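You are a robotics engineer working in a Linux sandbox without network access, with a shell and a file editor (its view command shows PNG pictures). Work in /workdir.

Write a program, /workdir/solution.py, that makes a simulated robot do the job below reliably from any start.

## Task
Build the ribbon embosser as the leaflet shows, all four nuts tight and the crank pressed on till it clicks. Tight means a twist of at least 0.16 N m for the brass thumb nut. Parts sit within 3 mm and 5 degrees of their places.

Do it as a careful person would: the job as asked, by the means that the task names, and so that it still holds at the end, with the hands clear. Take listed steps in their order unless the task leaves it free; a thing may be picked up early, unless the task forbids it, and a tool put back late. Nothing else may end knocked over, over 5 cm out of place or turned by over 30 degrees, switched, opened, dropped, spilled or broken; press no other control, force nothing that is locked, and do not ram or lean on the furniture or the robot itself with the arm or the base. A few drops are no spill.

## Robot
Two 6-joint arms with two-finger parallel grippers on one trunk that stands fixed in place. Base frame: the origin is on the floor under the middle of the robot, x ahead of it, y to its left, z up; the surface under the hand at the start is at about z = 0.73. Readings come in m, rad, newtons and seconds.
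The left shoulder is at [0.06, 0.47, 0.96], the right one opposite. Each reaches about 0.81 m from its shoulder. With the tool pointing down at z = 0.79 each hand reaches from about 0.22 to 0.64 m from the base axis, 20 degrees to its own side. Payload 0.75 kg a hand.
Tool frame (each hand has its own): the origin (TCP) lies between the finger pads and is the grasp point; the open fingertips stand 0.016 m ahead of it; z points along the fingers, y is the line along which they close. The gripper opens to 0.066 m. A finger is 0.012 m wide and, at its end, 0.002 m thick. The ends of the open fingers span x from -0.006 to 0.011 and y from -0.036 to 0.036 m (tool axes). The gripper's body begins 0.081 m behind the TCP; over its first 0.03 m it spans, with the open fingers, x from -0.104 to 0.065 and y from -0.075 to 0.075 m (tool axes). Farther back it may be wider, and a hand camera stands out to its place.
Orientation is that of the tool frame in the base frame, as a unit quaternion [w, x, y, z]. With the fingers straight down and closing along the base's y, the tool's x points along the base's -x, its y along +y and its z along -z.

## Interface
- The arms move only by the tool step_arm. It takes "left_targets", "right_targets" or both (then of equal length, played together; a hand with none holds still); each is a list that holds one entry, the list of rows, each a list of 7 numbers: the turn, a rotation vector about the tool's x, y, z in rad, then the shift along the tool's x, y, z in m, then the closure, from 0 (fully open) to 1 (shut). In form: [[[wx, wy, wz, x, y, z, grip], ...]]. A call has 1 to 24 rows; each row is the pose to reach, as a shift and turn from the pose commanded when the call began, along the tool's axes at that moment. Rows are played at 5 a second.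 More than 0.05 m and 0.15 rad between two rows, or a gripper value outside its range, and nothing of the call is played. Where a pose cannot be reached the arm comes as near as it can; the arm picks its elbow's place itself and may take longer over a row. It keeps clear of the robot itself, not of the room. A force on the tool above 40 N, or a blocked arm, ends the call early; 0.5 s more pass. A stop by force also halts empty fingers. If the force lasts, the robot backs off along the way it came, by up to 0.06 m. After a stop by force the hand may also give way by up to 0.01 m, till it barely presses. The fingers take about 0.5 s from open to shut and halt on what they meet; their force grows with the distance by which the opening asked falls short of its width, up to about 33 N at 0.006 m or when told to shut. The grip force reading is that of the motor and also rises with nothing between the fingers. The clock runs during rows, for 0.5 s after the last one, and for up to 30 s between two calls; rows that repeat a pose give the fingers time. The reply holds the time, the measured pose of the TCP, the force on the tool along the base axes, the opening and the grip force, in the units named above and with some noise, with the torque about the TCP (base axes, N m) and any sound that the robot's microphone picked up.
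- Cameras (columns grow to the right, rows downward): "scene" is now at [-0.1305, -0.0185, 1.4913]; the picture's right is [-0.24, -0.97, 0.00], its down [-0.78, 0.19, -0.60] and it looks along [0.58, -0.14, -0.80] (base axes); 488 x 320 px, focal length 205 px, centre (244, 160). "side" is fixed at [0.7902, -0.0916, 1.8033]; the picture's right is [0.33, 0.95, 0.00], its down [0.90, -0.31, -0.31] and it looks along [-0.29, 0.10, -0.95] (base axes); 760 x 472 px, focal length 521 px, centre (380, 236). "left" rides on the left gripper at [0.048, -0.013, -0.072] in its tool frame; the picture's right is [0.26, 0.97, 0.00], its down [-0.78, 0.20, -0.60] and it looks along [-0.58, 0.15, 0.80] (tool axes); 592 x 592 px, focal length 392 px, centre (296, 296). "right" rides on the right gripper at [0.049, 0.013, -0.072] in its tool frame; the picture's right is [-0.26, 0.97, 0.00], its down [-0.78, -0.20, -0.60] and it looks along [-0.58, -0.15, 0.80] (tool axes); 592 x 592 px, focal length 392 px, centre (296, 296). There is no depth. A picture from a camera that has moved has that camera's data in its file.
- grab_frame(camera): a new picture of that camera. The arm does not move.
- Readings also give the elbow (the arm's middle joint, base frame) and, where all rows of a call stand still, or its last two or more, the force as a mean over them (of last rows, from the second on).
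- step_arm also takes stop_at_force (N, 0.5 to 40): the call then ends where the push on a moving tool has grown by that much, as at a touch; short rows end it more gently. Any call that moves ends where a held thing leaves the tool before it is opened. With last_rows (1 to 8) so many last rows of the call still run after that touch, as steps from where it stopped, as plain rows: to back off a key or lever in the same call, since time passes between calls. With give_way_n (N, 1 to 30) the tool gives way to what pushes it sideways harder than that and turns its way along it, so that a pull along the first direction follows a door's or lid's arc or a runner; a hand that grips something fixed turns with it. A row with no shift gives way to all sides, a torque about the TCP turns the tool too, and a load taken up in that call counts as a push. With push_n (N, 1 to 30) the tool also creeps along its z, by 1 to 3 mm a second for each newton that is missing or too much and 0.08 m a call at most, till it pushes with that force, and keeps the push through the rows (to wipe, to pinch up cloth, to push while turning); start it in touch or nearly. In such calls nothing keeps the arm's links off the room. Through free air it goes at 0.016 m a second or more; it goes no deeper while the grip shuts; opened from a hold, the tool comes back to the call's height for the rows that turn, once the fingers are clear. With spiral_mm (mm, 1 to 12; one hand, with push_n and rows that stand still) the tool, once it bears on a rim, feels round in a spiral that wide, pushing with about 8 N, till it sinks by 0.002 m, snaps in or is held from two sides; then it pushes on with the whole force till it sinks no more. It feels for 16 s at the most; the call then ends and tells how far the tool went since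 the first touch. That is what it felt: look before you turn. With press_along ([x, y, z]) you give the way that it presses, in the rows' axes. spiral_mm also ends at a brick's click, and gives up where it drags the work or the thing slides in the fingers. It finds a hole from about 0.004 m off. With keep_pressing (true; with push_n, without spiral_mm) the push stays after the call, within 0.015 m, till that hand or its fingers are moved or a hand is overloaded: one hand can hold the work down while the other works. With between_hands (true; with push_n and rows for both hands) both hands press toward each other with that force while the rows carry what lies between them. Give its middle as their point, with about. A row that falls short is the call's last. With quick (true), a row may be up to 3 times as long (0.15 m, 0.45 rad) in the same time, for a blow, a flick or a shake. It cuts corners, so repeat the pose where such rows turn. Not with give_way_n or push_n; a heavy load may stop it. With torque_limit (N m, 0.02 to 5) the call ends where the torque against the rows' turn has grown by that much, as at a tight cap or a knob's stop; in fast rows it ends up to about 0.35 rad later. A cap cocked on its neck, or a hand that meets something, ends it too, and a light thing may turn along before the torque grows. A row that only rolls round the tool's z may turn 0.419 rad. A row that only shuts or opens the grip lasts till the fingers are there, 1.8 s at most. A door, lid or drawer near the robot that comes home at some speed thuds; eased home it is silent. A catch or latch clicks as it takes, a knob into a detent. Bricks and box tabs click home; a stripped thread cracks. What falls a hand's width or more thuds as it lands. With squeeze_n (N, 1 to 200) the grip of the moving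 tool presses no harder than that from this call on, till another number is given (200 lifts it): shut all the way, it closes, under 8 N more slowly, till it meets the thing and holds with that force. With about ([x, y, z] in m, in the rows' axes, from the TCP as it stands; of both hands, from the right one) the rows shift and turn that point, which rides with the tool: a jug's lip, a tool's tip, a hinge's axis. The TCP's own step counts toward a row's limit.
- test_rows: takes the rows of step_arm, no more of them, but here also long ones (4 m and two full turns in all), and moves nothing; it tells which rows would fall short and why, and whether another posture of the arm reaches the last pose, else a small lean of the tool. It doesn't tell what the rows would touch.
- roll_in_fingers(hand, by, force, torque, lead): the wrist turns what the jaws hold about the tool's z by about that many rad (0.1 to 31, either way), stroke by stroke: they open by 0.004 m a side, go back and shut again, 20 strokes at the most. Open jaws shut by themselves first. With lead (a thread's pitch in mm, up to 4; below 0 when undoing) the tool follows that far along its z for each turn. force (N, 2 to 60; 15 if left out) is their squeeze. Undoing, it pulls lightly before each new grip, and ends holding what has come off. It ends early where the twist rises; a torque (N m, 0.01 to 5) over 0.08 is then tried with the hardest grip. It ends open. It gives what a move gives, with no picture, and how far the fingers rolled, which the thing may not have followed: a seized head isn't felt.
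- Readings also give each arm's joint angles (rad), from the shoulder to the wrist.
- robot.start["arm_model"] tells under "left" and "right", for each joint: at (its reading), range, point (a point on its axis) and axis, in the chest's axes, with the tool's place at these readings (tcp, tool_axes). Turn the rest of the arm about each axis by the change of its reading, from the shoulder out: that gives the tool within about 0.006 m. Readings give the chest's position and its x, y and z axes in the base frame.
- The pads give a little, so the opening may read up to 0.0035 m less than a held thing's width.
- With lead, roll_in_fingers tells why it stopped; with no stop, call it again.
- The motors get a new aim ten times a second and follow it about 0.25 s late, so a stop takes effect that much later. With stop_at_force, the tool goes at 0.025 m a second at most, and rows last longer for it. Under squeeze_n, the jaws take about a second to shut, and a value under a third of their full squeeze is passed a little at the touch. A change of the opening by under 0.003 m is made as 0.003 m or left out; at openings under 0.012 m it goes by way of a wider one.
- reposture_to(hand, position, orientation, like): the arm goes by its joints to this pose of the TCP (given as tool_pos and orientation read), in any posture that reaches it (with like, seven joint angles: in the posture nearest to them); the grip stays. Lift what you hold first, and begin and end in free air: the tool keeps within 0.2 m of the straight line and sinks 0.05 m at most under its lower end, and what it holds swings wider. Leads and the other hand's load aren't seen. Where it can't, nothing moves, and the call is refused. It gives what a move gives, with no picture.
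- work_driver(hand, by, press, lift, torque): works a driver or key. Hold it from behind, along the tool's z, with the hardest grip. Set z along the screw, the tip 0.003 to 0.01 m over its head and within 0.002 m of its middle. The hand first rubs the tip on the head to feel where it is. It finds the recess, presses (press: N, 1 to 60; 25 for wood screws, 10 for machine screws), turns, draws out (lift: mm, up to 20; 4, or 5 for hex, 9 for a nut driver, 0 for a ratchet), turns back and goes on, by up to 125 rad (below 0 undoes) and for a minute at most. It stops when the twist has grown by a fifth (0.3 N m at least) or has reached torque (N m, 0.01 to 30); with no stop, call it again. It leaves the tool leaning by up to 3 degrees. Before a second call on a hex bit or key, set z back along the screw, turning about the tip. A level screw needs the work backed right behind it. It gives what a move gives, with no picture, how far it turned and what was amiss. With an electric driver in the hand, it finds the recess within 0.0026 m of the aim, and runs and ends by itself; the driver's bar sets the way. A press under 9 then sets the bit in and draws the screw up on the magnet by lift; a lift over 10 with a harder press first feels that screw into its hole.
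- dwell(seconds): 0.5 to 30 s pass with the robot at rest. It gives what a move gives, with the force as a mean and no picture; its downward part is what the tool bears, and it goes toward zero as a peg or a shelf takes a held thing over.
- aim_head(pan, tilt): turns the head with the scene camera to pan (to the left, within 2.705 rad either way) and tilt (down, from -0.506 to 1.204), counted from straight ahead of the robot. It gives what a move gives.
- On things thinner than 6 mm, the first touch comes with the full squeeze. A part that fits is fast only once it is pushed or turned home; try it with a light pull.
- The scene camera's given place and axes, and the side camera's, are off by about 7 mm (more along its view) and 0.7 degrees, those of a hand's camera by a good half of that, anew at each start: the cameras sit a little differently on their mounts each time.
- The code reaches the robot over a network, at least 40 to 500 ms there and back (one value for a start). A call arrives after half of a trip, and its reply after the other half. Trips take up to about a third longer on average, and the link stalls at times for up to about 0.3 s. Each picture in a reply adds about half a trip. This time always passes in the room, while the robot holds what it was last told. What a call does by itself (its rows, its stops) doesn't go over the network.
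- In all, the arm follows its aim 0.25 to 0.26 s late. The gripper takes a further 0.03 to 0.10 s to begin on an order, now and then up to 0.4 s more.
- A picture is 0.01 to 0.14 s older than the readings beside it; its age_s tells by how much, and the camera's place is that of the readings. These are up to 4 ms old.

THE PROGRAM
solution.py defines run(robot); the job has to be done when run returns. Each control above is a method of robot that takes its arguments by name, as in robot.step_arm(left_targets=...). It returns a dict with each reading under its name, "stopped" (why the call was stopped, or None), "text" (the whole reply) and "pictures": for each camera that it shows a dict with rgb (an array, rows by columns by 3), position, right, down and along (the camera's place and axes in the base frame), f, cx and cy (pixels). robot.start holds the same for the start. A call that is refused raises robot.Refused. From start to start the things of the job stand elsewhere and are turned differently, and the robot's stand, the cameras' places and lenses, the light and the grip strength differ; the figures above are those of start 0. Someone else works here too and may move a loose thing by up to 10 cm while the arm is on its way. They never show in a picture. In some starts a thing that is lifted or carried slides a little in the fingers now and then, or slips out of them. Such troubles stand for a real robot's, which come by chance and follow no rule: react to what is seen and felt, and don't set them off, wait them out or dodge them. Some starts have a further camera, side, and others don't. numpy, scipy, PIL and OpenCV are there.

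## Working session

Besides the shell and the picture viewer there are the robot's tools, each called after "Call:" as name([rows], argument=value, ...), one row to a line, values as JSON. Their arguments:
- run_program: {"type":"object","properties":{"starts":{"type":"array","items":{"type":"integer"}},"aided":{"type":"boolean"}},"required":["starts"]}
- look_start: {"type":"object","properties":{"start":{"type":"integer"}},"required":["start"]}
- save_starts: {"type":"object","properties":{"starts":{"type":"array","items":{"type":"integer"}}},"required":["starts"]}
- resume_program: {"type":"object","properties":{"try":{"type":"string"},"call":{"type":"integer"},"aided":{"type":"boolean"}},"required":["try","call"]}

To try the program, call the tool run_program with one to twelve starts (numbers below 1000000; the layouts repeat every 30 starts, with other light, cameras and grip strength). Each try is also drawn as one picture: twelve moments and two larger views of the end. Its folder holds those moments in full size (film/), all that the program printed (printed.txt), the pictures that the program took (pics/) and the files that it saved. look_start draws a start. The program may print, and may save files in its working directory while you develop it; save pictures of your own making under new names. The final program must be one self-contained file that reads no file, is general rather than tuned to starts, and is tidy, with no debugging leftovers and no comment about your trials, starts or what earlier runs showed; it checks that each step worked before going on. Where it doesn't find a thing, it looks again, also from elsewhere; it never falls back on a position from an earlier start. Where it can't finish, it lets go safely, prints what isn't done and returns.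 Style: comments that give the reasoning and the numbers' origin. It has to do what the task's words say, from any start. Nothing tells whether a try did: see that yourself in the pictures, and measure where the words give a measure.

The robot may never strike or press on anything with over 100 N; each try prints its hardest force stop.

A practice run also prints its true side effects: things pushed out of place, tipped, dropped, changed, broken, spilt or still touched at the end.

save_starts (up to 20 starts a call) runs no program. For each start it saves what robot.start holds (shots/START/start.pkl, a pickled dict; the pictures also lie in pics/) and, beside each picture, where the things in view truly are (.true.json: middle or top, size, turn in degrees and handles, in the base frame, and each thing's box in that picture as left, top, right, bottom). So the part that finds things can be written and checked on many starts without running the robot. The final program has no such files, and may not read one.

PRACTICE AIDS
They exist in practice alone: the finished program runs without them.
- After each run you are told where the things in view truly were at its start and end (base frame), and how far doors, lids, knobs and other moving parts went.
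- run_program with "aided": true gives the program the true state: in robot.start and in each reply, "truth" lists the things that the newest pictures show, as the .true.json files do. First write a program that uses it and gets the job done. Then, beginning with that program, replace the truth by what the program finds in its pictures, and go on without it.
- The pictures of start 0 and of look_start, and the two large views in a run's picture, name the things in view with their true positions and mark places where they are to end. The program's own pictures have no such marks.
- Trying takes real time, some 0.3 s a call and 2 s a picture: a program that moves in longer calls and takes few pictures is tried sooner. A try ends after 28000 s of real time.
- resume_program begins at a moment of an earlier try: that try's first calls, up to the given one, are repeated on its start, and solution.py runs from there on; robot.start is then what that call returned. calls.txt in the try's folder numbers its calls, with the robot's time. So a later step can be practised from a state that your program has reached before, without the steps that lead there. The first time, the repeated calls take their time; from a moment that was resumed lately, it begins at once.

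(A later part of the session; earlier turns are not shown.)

```bash
cd /workdir; cat src/a_base.py src/b_solid.py src/c_view.py
```

```text
import copy
import itertools

import cv2
import numpy as np
from scipy.optimize import least_squares
from scipy.spatial import ConvexHull
from scipy.spatial.distance import cdist
from scipy.spatial.transform import Rotation

MM = 0.001
DEG = np.pi / 180
X, Y, Z = np.eye(3)


# ---------------------------------------------------------------- poses (4 x 4 matrices)

def pose(position=(0, 0, 0), axes=None):
    T = np.eye(4)
    T[:3, 3] = position
    if axes is not None:
        T[:3, :3] = axes
    return T


def turn(vector, about=(0, 0, 0)):
    """The turn by a rotation vector round a point."""
    R = cv2.Rodrigues(np.asarray(vector, float))[0]
    return pose(about - R @ about, R)


def spins(axis, angles):
    """A stack of turns round the x, y or z axis (0, 1 or 2)."""
    i, j = (axis + 1) % 3, (axis + 2) % 3
    T = np.tile(np.eye(4), np.shape(angles) + (1, 1))
    T[..., i, i] = T[..., j, j] = np.cos(angles)
    T[..., j, i] = np.sin(angles)
    T[..., i, j] = -T[..., j, i]
    return T


def inv(T):
    return pose(-T[:3, :3].T @ T[:3, 3], T[:3, :3].T)


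def apply(T, points):
    """Points moved by a pose, or by each pose of a stack."""
    shift = T[:3, 3] if T.ndim == 2 else T[..., None, :3, 3]
    return points @ np.swapaxes(T[..., :3, :3], -1, -2) + shift


def to_twist(T):
    """Rotation vector and shift, in the order that step_arm's rows have them."""
    return np.r_[Rotation.from_matrix(T[:3, :3]).as_rotvec(), T[:3, 3]]


def from_twist(v):
    return pose(v[3:]) @ turn(v[:3])


def between(A, B, share):
    return A @ from_twist(to_twist(inv(A) @ B) * share)


def apart(A, B):
    """Distance and angle between two poses."""
    v = to_twist(inv(A) @ B)
    return np.linalg.norm(v[3:]), np.linalg.norm(v[:3])


def unit(v):
    return v / np.maximum(np.linalg.norm(v, axis=-1, keepdims=True), 1e-12)


def swing(a, b):
    """The rotation vector of the shortest turn that takes direction a to direction b."""
    axis = np.cross(a, b) + 1e-9 * np.cross(a, np.roll(a, 1))       # any axis will do for opposites
    return unit(axis) * np.arctan2(np.linalg.norm(axis), np.dot(a, b))


def nearest_rotation(M):
    u, _, vt = np.linalg.svd(M)
    return u @ vt


# ---------------------------------------------------------------- solids
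# A piece is a closed surface: an array of triangles in mm, anticlockwise from outside.

def skin(rings, closed=False):
    """Triangles between successive rings of points."""
    a = np.asarray(rings, float)
    b = np.roll(a, -1, 0)
    if not closed:
        a, b = a[:-1], b[:-1]
    a2, b2 = np.roll(a, -1, 1), np.roll(b, -1, 1)
    return np.concatenate([np.stack([a, a2, b2], -2), np.stack([a, b2, b], -2)]).reshape(-1, 3, 3)


def loft(rings):
    """A body through a row of convex cross-sections, with flat ends."""
    rings = np.asarray(rings, float)
    ends = [np.broadcast_to(r.mean(0), r.shape) for r in (rings[0], rings[-1])]
    return skin([ends[0], *rings, ends[1]])


def block(half_x, half_y, z0, z1, at=(0, 0), bevel=0.0):
    """An upright box, its top edges bevelled if asked."""
    levels = [(z0, 0), (z1 - bevel, 0), (z1, bevel)] if bevel else [(z0, 0), (z1, 0)]
    return loft([[(at[0] + i * (half_x - b), at[1] + j * (half_y - b), z)
                  for i, j in ((1, 1), (-1, 1), (-1, -1), (1, -1))] for z, b in levels])


def slab(xs, lows, highs, y0, y1):
    """A profile, given by its lower and upper outline over x, drawn out along y."""
    return loft([[(x, y0, lo), (x, y1, lo), (x, y1, hi), (x, y0, hi)]
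                 for x, lo, hi in np.broadcast(xs, lows, highs)])


def turned(profile, at=(0, 0), sides=24):
    """A body turned round z from its (radius, z) outline, taken anticlockwise."""
    a = np.arange(sides) * 2 * np.pi / sides
    grow = 2 / (1 + np.cos(np.pi / sides))      # the polygon straddles the circle
    return skin([np.c_[at[0] + grow * r * np.cos(a), at[1] + grow * r * np.sin(a), np.full(sides, z)]
                 for r, z in profile], closed=profile[0][0] > 0)


def rod(radius, z0, z1, at=(0, 0), sides=24):
    return turned([(0, z0), (radius, z0), (radius, z1), (0, z1)], at, sides)


def along_y(piece):
    return apply(turn(-90 * DEG * X), piece)


def inside(triangles, points):
    """Which points lie within the closed surfaces, by the solid angle that these subtend."""
    total = np.zeros(len(points))
    for k in range(0, len(triangles), 64):
        a, b, c = unit(triangles[None, k:k + 64] - points[:, None, None]).transpose(2, 0, 1, 3)
        total += np.arctan2((a * np.cross(b, c)).sum(-1), 1 + (a * b + b * c + c * a).sum(-1)).sum(1)
    return total > np.pi


class Solid:
    """Pieces as the camera sees them: triangles that hide things, and points along the edges.

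    Holes are pieces turned inside out that only lend their edges.
    """

    def __init__(self, pieces, holes=(), spacing=1.0):
        pieces = [self._proper(p) for p in pieces]
        self.triangles = np.concatenate(pieces) * MM
        samples = []
        for k, piece in enumerate(pieces):
            s = self._edge_samples(piece, spacing)
            for other in pieces[:k] + pieces[k + 1:]:
                s = s[~self._swallowed(s, other)]
            samples.append(s)
        for hole in holes:
            s = self._edge_samples(self._proper(hole), spacing)
            samples.append(s[(s[:, 2] * s[:, 3]).sum(1) < 0.5])
        s = np.concatenate(samples)
        self.points, self.tangents, self.face_a, self.face_b = s[:, 0] * MM, s[:, 1], s[:, 2], s[:, 3]
        self.sharp = (self.face_a * self.face_b).sum(1) < np.cos(35 * DEG)
        self.spacing = spacing * MM
        self.corners = np.unique(self.triangles.reshape(-1, 3).round(6), axis=0)
        self.corners = self.corners[ConvexHull(self.corners).vertices]

    @staticmethod
    def _proper(piece):
        area = np.linalg.norm(np.cross(piece[:, 1] - piece[:, 0], piece[:, 2] - piece[:, 0]), axis=1)
        piece = piece[area > 1e-6]
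        return piece if np.linalg.det(piece).sum() > 0 else piece[:, ::-1]

    @staticmethod
    def _edge_samples(piece, spacing):
        """Rows of (point, tangent, one face's normal, the other's) wherever the surface bends."""
        normals = unit(np.cross(piece[:, 1] - piece[:, 0], piece[:, 2] - piece[:, 0]))
        faces, rows = {}, []
        for corners, normal in zip(piece.round(4).tolist(), normals):
            for a, b in zip(corners, corners[1:] + corners[:1]):
                faces.setdefault(tuple(sorted((tuple(a), tuple(b)))), []).append(normal)
        for (a, b), pair in faces.items():
            if len(pair) == 2 and pair[0] @ pair[1] < 0.999:
                a, way = np.array(a), np.subtract(b, a)
                n = max(1, round(np.linalg.norm(way) / spacing))
                row = np.tile([a, unit(way), *pair], (n, 1, 1))
                row[:, 0] += np.outer((np.arange(n) + 0.5) / n, way)
                rows.append(row)
        return np.concatenate(rows)

    @staticmethod
    def _swallowed(samples, other):
        """Edge points that lie within another piece, or flush with its surface."""
        p, a, b = samples[:, 0], samples[:, 2] * 0.02, samples[:, 3] * 0.02
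        near = np.all((p > other.min((0, 1)) - 0.1) & (p < other.max((0, 1)) + 0.1), 1)
        beside_a, beside_b, beyond = (inside(other, q[near]) for q in (p + a - b, p + b - a, p + a + b))
        near[near] = np.where(beyond, beside_a & beside_b, beside_a != beside_b)
        return near

    @staticmethod
    def joined(members):
        """One solid made of several, each given with its pose."""
        whole = copy.copy(members[0][0])
        for name in ("triangles", "points", "corners"):
            setattr(whole, name, np.concatenate([apply(T, getattr(s, name)) for s, T in members]))
        for name in ("tangents", "face_a", "face_b"):
            setattr(whole, name, np.concatenate([getattr(s, name) @ T[:3, :3].T for s, T in members]))
        whole.sharp = np.concatenate([s.sharp for s, _ in members])
        return whole

    def outline(self, eye):
        """Indices of the edge points that make a crease or a silhouette for an eye at that place."""
        ray = unit(eye - self.points)
        a, b = (ray * self.face_a).sum(1), (ray * self.face_b).sum(1)
        return np.flatnonzero((a * b < 0) | (self.sharp & (a > 0) & (b > 0)))


def hidden(points, triangles):
    """Which points are behind a triangle; all in the camera's frame."""
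    normals = np.cross(triangles[:, 1] - triangles[:, 0], triangles[:, 2] - triangles[:, 0])
    offset = (normals * triangles[:, 0]).sum(1)
    front = offset < 0
    triangles, normals, offset = triangles[front], normals[front], offset[front]
    points = (points - 0.4 * MM * unit(points)).astype(np.float32)      # a point doesn't hide itself
    covered = points @ normals.T.astype(np.float32) < offset.astype(np.float32)
    for k in range(3):
        covered &= points @ np.cross(triangles[:, k], triangles[:, k - 2]).T.astype(np.float32) <= 0
    return covered.any(1)


# ---------------------------------------------------------------- pictures

def sample(image, uv):
    uv = np.asarray(uv, np.float32)
    flat = cv2.remap(image, uv.reshape(len(uv), -1, 2), None, cv2.INTER_LINEAR, borderMode=cv2.BORDER_CONSTANT)
    return flat.reshape(uv.shape[:-1] + image.shape[2:])


class View:
    """A picture, its camera's pose, and what is known to block the sight."""

    def __init__(self, picture):
        self.rgb = np.asarray(picture["rgb"], np.float32)
        self.f = float(picture["f"])
        self.centre = np.array([picture["cx"], picture["cy"]]) - 0.5       # in pixel indices
        axes = np.array([picture[k] for k in ("right", "down", "along")], float).T
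        self.given = pose(picture["position"], nearest_rotation(axes))
        self.camera = self.given
        self.free = np.ones(self.rgb.shape[:2], np.float32)
        smooth = cv2.GaussianBlur(self.rgb, (0, 0), 0.8)
        self.dx, self.dy = (cv2.Scharr(smooth, -1, i, 1 - i) / 32 for i in (1, 0))
        # Most of a picture is plain, so the lower gradients tell its grain.
        self.grain = max(0.15, np.percentile(np.linalg.norm(self.dx[::3, ::3], axis=2), 40))
        self.edge_maps = {}

    def project(self, points):
        """Pixels of points given in the camera's frame."""
        return points[..., :2] / np.maximum(points[..., 2:], 1e-3) * self.f + self.centre

    def pixel(self, points):
        return self.project(apply(inv(self.camera), np.asarray(points, float)))

    def on_level(self, uv, z):
        """Where the rays through these pixels meet the level plane at height z."""
        uv = np.asarray(uv, float)
        rays = np.concatenate([(uv - self.centre) / self.f, np.ones(uv.shape[:-1] + (1,))], -1)
        rays = rays @ self.camera[:3, :3].T
        return self.camera[:3, 3] + rays * (z - self.camera[2, 3]) / np.minimum(rays[..., 2:], -1e-3)

    def cover(self, solid, T):
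        """The mask of the pixels that a solid covers."""
        triangles = apply(inv(self.camera) @ T, solid.triangles)
        mask = np.zeros(self.free.shape, np.uint8)
        for corners in self.project(triangles[(triangles[..., 2] > 2 * MM).all(1)]):
            cv2.fillConvexPoly(mask, (corners * 8).round().astype(np.int32), 1, shift=3)
        return mask

    def edges(self, solid, T, others=(), pitch=3.0):
        """A solid's visible edge points and their tangents, in its own frame, some pitch pixels apart."""
        M = inv(self.camera) @ T
        index = solid.outline(inv(M)[:3, 3])
        p = apply(M, solid.points[index])
        uv = self.project(p)
        keep = (p[:, 2] > 10 * MM) & np.all((uv > 4) & (uv < np.array(self.free.shape[::-1]) - 5), 1)
        if not keep.any():
            return np.zeros((0, 3)), np.zeros((0, 3))
        keep &= sample(self.free, uv) > 0.99
        # Thin out evenly: a point is kept with the share of the pitch that it stands for.
        t = solid.tangents[index] @ M[:3, :3].T
        length = np.linalg.norm(self.project(p + t * solid.spacing) - uv, axis=1)
        keep &= np.diff(np.floor(np.cumsum(np.minimum(length / pitch, 1) * keep)), prepend=0) > 0
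        index, p = index[keep], p[keep]
        for other, place in ((solid, T), *others):
            keep = ~hidden(p, apply(inv(self.camera) @ place, other.triangles))
            index, p = index[keep], p[keep]
        return solid.points[index], solid.tangents[index]

    def edge_map(self, slack):
        """For each of eight directions, how much more edge runs that way than others within slack pixels."""
        if slack not in self.edge_maps:
            xx, yy, xy = (cv2.blur(cv2.transform(a * b, np.ones((1, 3))), (3, 3))
                          for a, b in ((self.dx, self.dx), (self.dy, self.dy), (self.dx, self.dy)))
            size = np.sqrt(np.hypot(xx - yy, 2 * xy))
            clear = np.maximum(size - self.grain, 0) * (size > 0.8 * cv2.dilate(size, np.ones((3, 3)))) * self.free
            strength = clear / (clear + 4 * self.grain)
            cos, sin = ((xx - yy) / (size ** 2 + 1e-6), 2 * xy / (size ** 2 + 1e-6))
            wide = np.ones((2 * (slack // 2) + 1,) * 2)
            maps = np.array([cv2.GaussianBlur(cv2.dilate(
                strength * np.maximum(2.5 * (cos * float(np.cos(a)) + sin * float(np.sin(a))) - 1.5, 0), wide),
                (0, 0), slack / 2) for a in np.arange(8) * np.pi / 4])
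            maps -= maps.mean(0)
            maps[:, [0, -1]] = maps[:, :, [0, -1]] = 0
            self.edge_maps[slack] = maps
        return self.edge_maps[slack]

    def edge_peaks(self, uv, normal, reach):
        """Offsets along the normals at which the picture has edges, and their strengths (0 to 1)."""
        steps = np.arange(-reach - 1, reach + 2)
        tangent = normal @ [[0, 1], [-1, 0]]
        at = (uv[:, None, None] + steps[:, None, None] * normal[:, None, None]
              + np.array([-1.5, 0, 1.5])[:, None] * tangent[:, None, None])
        dx, dy = sample(self.dx, at).mean(2), sample(self.dy, at).mean(2)
        across, along = (np.linalg.norm(dx * d[:, 0, None, None] + dy * d[:, 1, None, None], axis=2)
                         for d in (normal, tangent))
        before, here, after = across[:, :-2], across[:, 1:-1], across[:, 2:]
        peak = (here >= before) & (here > after) & (sample(self.free, at[:, 1:-1, 1]) > 0.5)
        offset = steps[1:-1] + peak * 0.5 * (after - before) / np.maximum(2 * here - before - after, 1e-6)
        clear = np.maximum(here - 2 * along[:, 1:-1] - self.grain, 0) * peak
        return offset, clear / (clear + 3 * self.grain)


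class Match:
    """The edges that a picture offers round the outline of a solid at a guessed pose."""

    def __init__(self, view, solid, T, others, reach, pitch=3.0):
        self.view = view
        self.points, self.tangents = view.edges(solid, T, others, pitch)
        if len(self.points):
            M = inv(view.camera) @ T
            self.uv = view.project(apply(M, self.points))
            ahead = view.project(apply(M, self.points + self.tangents * 0.1 * MM))
            self.normal = unit(ahead - self.uv) @ [[0, -1], [1, 0]]
            self.offsets, self.strengths = view.edge_peaks(self.uv, self.normal, int(np.ceil(reach)))

    def pull(self, T, blur):
        """Each point's offset to the edges within about blur pixels, the trust in it, and the
        offset's derivative by a twist of the solid."""
        M = inv(self.view.camera) @ T
        p = apply(M, self.points)
        gap = self.offsets - ((self.view.project(p) - self.uv) * self.normal).sum(1)[:, None]
        w = self.strengths * np.exp(-0.5 * (gap / blur) ** 2)
        total = w.sum(1)
        slope = np.c_[self.normal, -(self.normal * p[:, :2]).sum(1) / p[:, 2]] * self.view.f / p[:, 2:]
        slope = slope @ M[:3, :3]
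        return ((w * gap).sum(1) / np.maximum(total, 1e-9), total / (total + 0.15),
                np.c_[np.cross(self.points, slope), slope])


def spread(T, shift, angle, axes=np.eye(3)):
    """Information matrix on a twist of T, from standard deviations along the given base axes."""
    B = np.kron(np.eye(2), axes.T @ T[:3, :3])
    return B.T @ np.diag(1 / np.r_[np.broadcast_to(angle, 3), np.broadcast_to(shift, 3)] ** 2) @ B


class Fit:
    """The pose at which a solid's edges lie on those of one or more pictures.

    It is drawn to the guess by the prior. The pictures' edges attract from reach pixels away at
    first, and from ever nearer. score is the share of the outline that ends up on an edge.
    Neighbouring points share their errors, so all together count as no more than worth points
    that are each a pixel unsure.
    """

    def __init__(self, views, solid, guess, prior, others=(), reach=8.0, start=None, pitch=3.0, worth=25):
        T = guess if start is None else start
        self.score, self.count, self.information = 0.0, 0, prior
        blur = reach / 2
        while True:
            matches = [Match(v, solid, T, others, 2.5 * blur + 1, pitch) for v in views]
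            matches = [m for m in matches if len(m.points)]
            if not matches:
                break
            for _ in range(5):
                gap, trust, J = (np.concatenate(x) for x in zip(*(m.pull(T, blur) for m in matches)))
                w = trust / max(1.0, blur / 2) ** 2 / (1 + len(trust) / worth)
                self.information = prior + (J.T * w) @ J
                T = T @ from_twist(np.linalg.solve(self.information, J.T @ (w * gap) - prior @ to_twist(inv(guess) @ T)))
            if blur <= 0.8:
                self.score, self.count = float(np.mean(trust * np.exp(-gap ** 2))) / 0.85, len(trust)
                break
            blur = max(0.8, blur / 1.8)
        self.pose = T


DRAWS = np.random.default_rng(0).normal(size=(4000, 6)).astype(np.float32)


def scan(view, solid, guess, prior, others=(), slack=4, draws=2000):
    """Of random poses round a guess, the one whose outline meets most edges: (merit, pose)."""
    points, tangents = view.edges(solid, guess, others, pitch=slack + 1)
    if len(points) < 10:
        return 0.0, guess
    keep = np.linspace(0, len(points) - 1, min(len(points), 200)).astype(int)
    points, tangents = points[keep], tangents[keep]
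    M = inv(view.camera) @ guess
    p = apply(M, points)
    uv = view.project(p)
    way = view.project(apply(M, points + tangents * 0.1 * MM)) - uv
    direction = np.round(np.arctan2(way[:, 0], -way[:, 1]) * 8 / np.pi).astype(np.int32) % 8
    twists = DRAWS[:draws] @ np.linalg.cholesky(np.linalg.inv(prior)).T.astype(np.float32)
    maps = view.edge_map(slack)
    index = direction
    for k, size in ((1, maps.shape[1]), (0, maps.shape[2])):       # pixels move linearly with small twists
        slope = (M[k, :3] - p[:, k, None] / p[:, 2:] * M[2, :3]) * view.f / p[:, 2:]
        moved = twists @ np.c_[np.cross(points, slope), slope].T.astype(np.float32) + (uv[:, k] + 0.5).astype(np.float32)
        index = index * size + np.clip(moved, 0, size - 1).astype(np.int32)
    merit = maps.take(index).mean(1)
    return float(merit.max()), guess @ from_twist(twists[merit.argmax()].astype(float))


def find(view, solid, guess, prior, others=(), slack=4, worth=25):
    """A fit that also succeeds when the guess is many pixels off."""
    rough = scan(view, solid, guess, prior / 1.5, others, 2 * slack)[1]
    finer = scan(view, solid, rough, prior * 6, others, slack)[1]
    fits = [Fit([view], solid, guess, prior, others, reach=1.5 * slack, start=start, worth=worth) for start in (finer, guess)]
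    return max(fits, key=lambda fit: fit.score)
```

```bash
cd /workdir; cat src/d_hand.py src/e_kit.py src/g_room.py
```

```text
# ---------------------------------------------------------------- the hand
# Sizes in mm in the tool frame, measured on the hand cameras' own pictures of the hands.

FULL_OPENING = 66 * MM
TIP = np.array([3.2, 0, 16.1]) * MM     # middle of the line in which the shut fingertips meet
TAPER = 0.1                             # the inner faces draw apart towards the palm: only the tips pinch


def finger_pieces():
    """The finger on the +y side when shut: two struts that meet in the tip, a bulge and a foot."""
    def ring(x0, x1, z):
        back = 16.1 - z
        inner, outer = TAPER * back, 2.2 + 0.42 * min(back, 57.6)
        return [(x0, inner, z), (x1, inner, z), (x1, outer, z), (x0, outer, z)]

    front, rear = (lambda z: 8.1 + 0.2 * (16.1 - z)), (lambda z: -1.7 - 0.363 * (16.1 - z))
    arc = np.linspace(-88, 88, 12) * DEG
    return [loft([ring(front(z) - 9.8, front(z), z) for z in (-41.5, 16.1)]),
            loft([ring(rear(z), rear(z) + 10, z) for z in (-63.5, -41.5, 16.1)]),
            loft([ring(13.9, 14.9 + 10.2 * np.cos(a), -48.5 + 10.2 * np.sin(a)) for a in arc]),
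            loft([ring(-19, 17.8, z) for z in (-76.5, -55.3)])]


FINGERS = [Solid([piece * [1, side, 1] for piece in finger_pieces()]) for side in (1, -1)]


def fingers(opening):
    return Solid.joined([(finger, pose(side * opening / 2 * Y)) for finger, side in zip(FINGERS, (1, -1))])


def thinned(points, cell):
    """One point of each cube of that size."""
    return points[np.unique(np.floor(points / cell), axis=0, return_index=True)[1]]


def box_points(*ranges):
    """Points 12 mm or less apart on the faces of a box."""
    axes = [np.linspace(lo, hi, int(np.ceil((hi - lo) / 12)) + 1) for lo, hi in ranges]
    points = np.array(list(itertools.product(*axes)))
    return points[((points == points.min(0)) | (points == points.max(0))).any(1)] * MM


def finger_points(opening):
    """Points on both fingers, densest towards the tips, for keeping them clear of things."""
    one = FINGER_POINTS + opening / 2 * Y
    return np.r_[one, one * [1, -1, 1]]


FINGER_POINTS = np.r_[thinned(FINGERS[0].points[FINGERS[0].points[:, 2] > 0], 3 * MM),
                      thinned(FINGERS[0].points[FINGERS[0].points[:, 2] <= 0], 7 * MM)]
# Slide rail, motor, the hand camera on its bracket, a depth camera on the other side, and the wrist.
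BODY_POINTS = np.r_[box_points((-17, 19), (-74, 74), (-95, -73)), box_points((-28, 17), (-22, 22), (-132, -95)),
                    box_points((42, 66), (-26, 26), (-94, -70)), box_points((-106, -58), (-22, 22), (-132, -96)),
                    box_points((-30, 30), (-30, 30), (-230, -140))[::2]]
# The cameras' poses in the tool frame (twists), the mean over many calibrations.
CAMERA_MOUNTS = {"left": (-0.54339, -0.41818, 1.264, 0.04828, -0.01286, -0.07364),
                 "right": (-0.44767, -0.58243, 1.75926, 0.04822, 0.01273, -0.07284)}


# ---------------------------------------------------------------- the kit
# Sizes in mm, fitted to close pictures. Every part's own axes are those of the frame when it is in
# its seat: x along the ribbon's way, y along the rollers, z up.

POST_Y, POST_TOP, STUD_X, STUD_TOP, SLOT_FLOOR = 62.0, 107.8, 24.0, 131.1, 24.9
BASE_TOP, SOCKET_X, SOCKET_TOP = 10.7, 46.1, 24.1
MAT_TOP, TABLE_TOP = -0.6, -9.6         # in the frame's own coordinates
MAT = (-210, 320, -319, 319)            # its least and greatest x and y


def frame_pieces():
    yield block(65.3, 81.6, 0, BASE_TOP, bevel=1.5)
    for j in (-1, 1):
        yield block(10, 8, BASE_TOP, SLOT_FLOOR, (0, j * POST_Y))
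        yield skin([[(j * SOCKET_X + a * x, b * y, z) for a, b in ((1, 1), (-1, 1), (-1, -1), (1, -1))]
                    for x, y, z in ((10.7, 16.2, BASE_TOP), (16, 20.1, BASE_TOP),
                                    (16, 20.1, SOCKET_TOP), (10.7, 16.2, SOCKET_TOP))], closed=True)
        for i in (-1, 1):
            yield block(10.95, 8, BASE_TOP, POST_TOP, (i * 20.95, j * POST_Y), bevel=2)
            yield turned([(0, POST_TOP), (2.85, POST_TOP), (2.85, STUD_TOP - 1.5), (1.65, STUD_TOP), (0, STUD_TOP)],
                         (i * STUD_X, j * POST_Y), sides=12)


def bearing_pieces(height, upper_groove, lower_groove):
    """A block between two flanges that straddle the posts, with half-round grooves for the shafts."""
    a = np.linspace(np.pi, 0, 9)
    depth = np.r_[0, 5.4 * np.sin(a), 0]
    return [slab(np.r_[-half, 5.4 * np.cos(a), half], depth * lower_groove, height - depth * upper_groove, y0, y1)
            for half, y0, y1 in ((14, -11.7, -8.66), (9.5, -8.66, 8.66), (14, 8.66, 11.7))]


def tube(bore, radius, height, sunk=1.2):
    """A ring, its bore countersunk at both ends."""
    return turned([(bore + sunk, 0), (radius, 0), (radius, height), (bore + sunk, height), (bore, height - sunk), (bore, sunk)])


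def roller_piece(right_end):
    return along_y(turned([(0, -right_end), (4.95, -right_end), (4.95, -47), (9, -47), (9, -34.8), (16.8, -34.8),
                           (16.8, 34.8), (9, 34.8), (9, 47), (4.95, 47), (4.95, 76.5), (0, 76.5)]))


def crank_pieces():
    """Hub, arm and handle; the bore opens to +y and the arm points along x."""
    a = np.linspace(0, np.pi / 2, 7)
    half = 10.7 * np.r_[np.sin(a), np.cos(a)]
    return [along_y(tube(5, 11, 18.3)), slab(np.r_[-10.7 * np.cos(a), 42 + 10.7 * np.sin(a)], -half, half, -5.4, 0),
            along_y(turned([(0, -39), (8.5, -39), (11, -36.5), (11, -6.4), (0, -6.4)])) + [42, 0, 0]]


def pinches(tips, closing, width, ahead, degrees, bite=0.0, cost=0.0):
    """Grips as (tool pose, width, cost), with the fingertips bite mm beyond a point.

    The fingers point along ahead, turned round the closing line by each of the angles.
    """
    for angle, y in itertools.product(degrees, (closing, -closing)):
        z = apply(turn(angle * DEG * closing), ahead)
        yield pose((np.array(tips) + bite * z) * MM, np.c_[np.cross(y, z), y, z]) @ pose(-TIP), width * MM, cost


def table_grips():
    """A feed table is gripped by a rail, for the frame is in the way of any grip across it."""
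    # From the side: one finger lies over the rail, its tip nearly on the plate, the other under the plate's edge.
    for pitch, x, angle in itertools.product(np.array([24, 30, 37, 45, 52]) * DEG, (-21, -11, 0, 11, 21),
                                             (-45, -30, -20, -14, -7, 0, 7, 14, 20, 30, 45)):
        ahead, closing = np.array([0, np.cos(pitch), -np.sin(pitch)]), np.array([0, np.sin(pitch), np.cos(pitch)])
        beyond = min(5.5 / np.sin(pitch + TAPER) - 4.9 * abs(np.sin(angle * DEG)), 8)     # past the rail's inner edge
        width = np.array([0, 4.6, 11]) @ closing
        if x * angle >= 0 or abs(x) < 20 or abs(angle) < 25:
            yield pinches(np.array([x, -31.4, 48.4]) - width / 2 * closing + beyond * ahead, closing, width, ahead, [angle],
                          cost=0.3 + abs(angle) / 80 + abs(x) / 60 + abs(pitch - 37 * DEG))
    # From above by the rail's two faces, or right across; and, for one that has tipped, by the plate or the foot.
    for x, angle in itertools.product((-15, 0, 15), range(-60, 61, 15)):
        yield pinches((x, 33.7, 43.2 + 4.9 * abs(np.sin(angle * DEG))), Y, 4.6, -Z, [angle], cost=0.8 + abs(angle) / 120)
    yield pinches((0, 0, 40), X, 48, -Z, range(-75, 76, 15), 4, cost=0.2)
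    yield pinches((17, 0, 39.9), Z, 5, -X, range(-45, 46, 15), cost=0.6)
    yield pinches((0, 0, 15), X, 20, Z, range(-60, 61, 15), cost=0.4)
    yield pinches((0, 0, 15), Y, 30, Z, range(-75, 76, 15), cost=0.4)


def half_turns(axis, centre=(0, 0, 0)):
    return np.array([np.eye(4), turn(np.pi * axis, np.array(centre) * MM)])


def combined(first, second):
    return (first[:, None] @ second).reshape(-1, 4, 4)


class Kind:
    """A sort of part: its shape, the turns that leave it looking the same, how it rests and is gripped."""

    def __init__(self, name, pieces, symmetries, grips, holes=()):
        self.name, self.solid, self.symmetries = name, Solid(pieces, holes), symmetries
        volumes = np.linalg.det(self.solid.triangles)
        self.middle = volumes @ self.solid.triangles.sum(1) / 4 / volumes.sum()
        self.radius = np.linalg.norm(self.solid.corners - self.middle, axis=1).max()
        self.points = thinned(self.solid.points, 6 * MM)
        kept, known = [], np.zeros((0, 4, 4))
        for grip in itertools.chain(*grips):        # one grip stands for all that the symmetries make of it
            clear = cdist(apply(grip[0], BODY_POINTS), self.points).min() > 12 * MM
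            if clear and not (np.abs(known - grip[0]).max((1, 2)) < 1e-4).any():
                kept.append(grip)
                known = np.r_[known, symmetries @ grip[0]]
        poses, self.widths, self.grip_costs = (np.array(column) for column in zip(*kept))
        self.grips = symmetries @ poses[:, None]    # by grip and symmetry
        self.rests = list(self._rests())

    def _rests(self):
        """The poses in which it lies on the plane z = 0, with its middle over the origin."""
        planes, known = ConvexHull(self.solid.corners).equations, np.zeros((0, 3))
        depths = -(planes[:, :3] @ self.middle + planes[:, 3])
        for k in np.argsort(planes[:, 2]):          # upright first
            down = planes[k, :3]
            stable = (planes[:, :3] @ (self.middle + depths[k] * down) + planes[:, 3]).max() < 0.01 * MM
            if stable and depths[k] < 2.5 * depths.min() and not (known @ down > np.cos(12 * DEG)).any():
                known = np.r_[known, self.symmetries[:, :3, :3] @ down]
                yield pose(depths[k] * Z) @ turn(swing(-down, Z)) @ pose(-self.middle)

    def nearest(self, T, other):
        """Of the poses that look like T, the one turned most like the other."""
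        poses = T @ self.symmetries
        return poses[np.argmax((poses[:, :3, :3] * other[:3, :3]).sum((1, 2)))]


ROUND, COARSE = range(0, 360, 10), range(0, 360, 15)
SPINS = np.arange(24) * 15 * DEG


def bearing_grips(height, levels):
    """By the flat faces, which stay outside the posts, or by the ends of a flange, to stand it up."""
    return [*(pinches((0, 0, z), Y, 23.4, -Z, ROUND, cost=0.15 * k) for k, z in enumerate(levels)),
            pinches((0, 10.2, height / 2), X, 28, -Y, range(-60, 61, 10), 1, cost=0.5)]


def roller_grips():
    """Round the drum, the tips well past its middle so that it can't drop out."""
    return [pinches((0, y, 0), X, 33, -Z, [angle], bite, cost=abs(angle) / 60 + cost) for angle in range(-50, 51, 10)
            for y, bite, cost in ((0, 7, 0), (0, 3.5, 0.4), (15, 3.5, 0.8))]


FRAME = Solid(list(frame_pieces()), spacing=1.5)
# What stands round the frame: the mat, the four cleats, and the leaflet that leans back by 32 degrees.
SURROUNDINGS = Solid([block((MAT[1] - MAT[0]) / 2, MAT[3], TABLE_TOP, MAT_TOP, ((MAT[0] + MAT[1]) / 2, 0)),
                      *(block(4.7, 25, MAT_TOP, 6, (i * 71.4, 0)) for i in (-1, 1)),
                      *(block(25, 4.7, MAT_TOP, 6, (0, j * 85.8)) for j in (-1, 1)),
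                      slab(np.linspace(153, 320, 31), MAT_TOP, np.linspace(5, 272, 31), -208, 208)], spacing=20)
WHITE = Kind("white lower bearing", bearing_pieces(13.9, 1, 0), half_turns(Z), bearing_grips(13.9, (6.5,)))
BLACK = Kind("black middle bearing", bearing_pieces(34, 1, 1), combined(half_turns(Z), half_turns(Y, (0, 0, 17))),
             bearing_grips(34, (17, 22)))
BLUE = Kind("blue upper bearing", bearing_pieces(13.7, 0, 1)
            + [turned([(0, 13.7), (2.9, 13.7), (2.9, 24.6), (1.7, 25.8), (0, 25.8)], sides=16)],
            half_turns(Z), bearing_grips(13.7, (7.5,)))
PLAIN = Kind("black plain roller", [roller_piece(76.5)], combined(spins(1, SPINS), half_turns(Z)), roller_grips())
BRASS = Kind("brass pattern roller", [roller_piece(98.4)], spins(1, SPINS), roller_grips())
SPRING = Kind("red spring", [tube(3.4, 8.4, 19.8)], combined(spins(2, SPINS), half_turns(Y, (0, 0, 9.9))),
              [pinches((0, 0, z), Y, 17, -Z, ROUND, cost=cost) for z, cost in ((13, 0), (15.5, 0.15))])
BAR = Kind("bridge bar", [block(32.8, 8.8, 0, 10.4)], combined(half_turns(Z), half_turns(Y, (0, 0, 5.2))),
           [pinches((0, 0, 5.2), Y, 18, -Z, [a for a in ROUND if not 60 < a % 180 < 120]),
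            pinches((0, 0, 5.2), Z, 11, Y, range(-45, 46, 15), cost=0.3)],
           holes=[rod(3.8, 0, 10.4, (i * STUD_X, 0)) for i in (-1, 1)])
NUT = Kind("thumb nut", [tube(3.2, 12.25, 12.6)], combined(spins(2, SPINS), half_turns(Y, (0, 0, 6.3))),
           [pinches((0, 0, 6.3), Y, 25, -Z, ROUND, 1)])
TRAY = Kind("feed table", [block(10.1, 15, 0, 37.4), block(23.8, 36, 37.4, 42.4)]
            + [block(23.8, 2.3, 42.4, 48.4, (0, j * 33.7)) for j in (-1, 1)], half_turns(Z), table_grips())
CRANK = Kind("crank", crank_pieces(), np.eye(4)[None],
             [pinches((0, 9, 0), apply(turn(spin * DEG * Y), X), 22, apply(turn(spin * DEG * Y), -Z), [0], 4)
              for spin in COARSE if not 45 < spin < 135])


# ---------------------------------------------------------------- obstacles and routes

class Relief:
    """The height of everything, on a millimetre grid, grown by each of several margins."""

    MARGINS = (1, 5, 12, 20)
    CORNER, SHAPE = np.array([-0.1, -0.8]), (1600, 1100)
    DECK_FRONT, DECK_TOP = 0.2, 0.835       # the robot's own deck, as the scene and side cameras show it

    def __init__(self, floor, solids):
        height = np.full(self.SHAPE, floor / MM, np.float32)
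        height[:, :int((self.DECK_FRONT - self.CORNER[0]) / MM)] = self.DECK_TOP / MM
        triangles = np.concatenate([np.zeros((0, 3, 3))] + [apply(T, s.triangles) for s, T in solids])
        triangles = triangles[np.cross(triangles[:, 1] - triangles[:, 0], triangles[:, 2] - triangles[:, 0])[:, 2] > 1e-9]
        tops = triangles[..., 2].max(1) / MM
        cells = ((triangles[..., :2] - self.CORNER) / MM * 8).round().astype(np.int32)
        for k in np.argsort(tops):
            cv2.fillConvexPoly(height, cells[k], float(tops[k]), shift=3)
        self.height = height
        self.grown = [cv2.dilate(height, np.ones((2 * m + 1, 2 * m + 1))) + m for m in self.MARGINS]

    def at(self, points, heights=None):
        cells = np.clip((points[..., :2] - self.CORNER) / MM + 0.5, 0, np.array(self.SHAPE[::-1]) - 1).astype(np.int32)
        return (self.height if heights is None else heights).take(cells[..., 1] * self.SHAPE[1] + cells[..., 0]) * MM

    def room(self, tools, points, level):
        """For each tool pose, the least height of the points over the relief grown by that level's margin."""
        points = apply(tools, points)
        return (points[..., 2] - self.at(points, self.grown[level])).min(-1)

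    def clear(self, tools, points, level):
        """Which poses keep these points clear by that level's margin, and the hand's body by the next."""
        return (self.room(tools, points, level) > 0) & (self.room(tools, BODY_POINTS, level + 1) > 0)


def route(arm, relief, goal, points):
    """Three legs that lead to the goal: out of the near things, across, and in again.

    The ways out draw back along the fingers and then raise the whole arm at the shoulder, which is
    never out of reach. points are the fingers and what they hold.
    """
    def clear(path, level):
        return relief.clear(arm.tool(arm.divided(path, (4 + 5 * level) * MM, 0.03 + 0.03 * level)[1:]), points, level).all()

    def ways_out(q):
        ways = []
        for back, lift in itertools.product((0, 0.03, 0.07), (0, 0.06, 0.14, 0.25, 0.4, 0.6)):
            drawn = arm.joints(arm.tool(q) @ pose(-back * Z))
            path = [q, drawn, drawn - [0, lift, 0, 0, 0, 0]]
            if np.abs(drawn - q).max() < 1 and (back == 0 or strain(drawn) < np.inf) \
                    and relief.clear(arm.tool(path[-1]), points, 2) and clear(path, 0):
                ways.append((back + 0.6 * lift + (0 if clear(path, 1) else 0.3), path))
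        return ways

    for (_, out), (_, into) in sorted(itertools.product(ways_out(arm.q), ways_out(goal)), key=lambda w: w[0][0] + w[1][0]):
        if clear([out[-1], into[-1]], 2):
            return (out[1:], 2 * SLOW), (into[-1:], FAST), (into[-2::-1], 1.5 * SLOW)
    raise Trouble("no free way for the %s arm" % arm.side)
```

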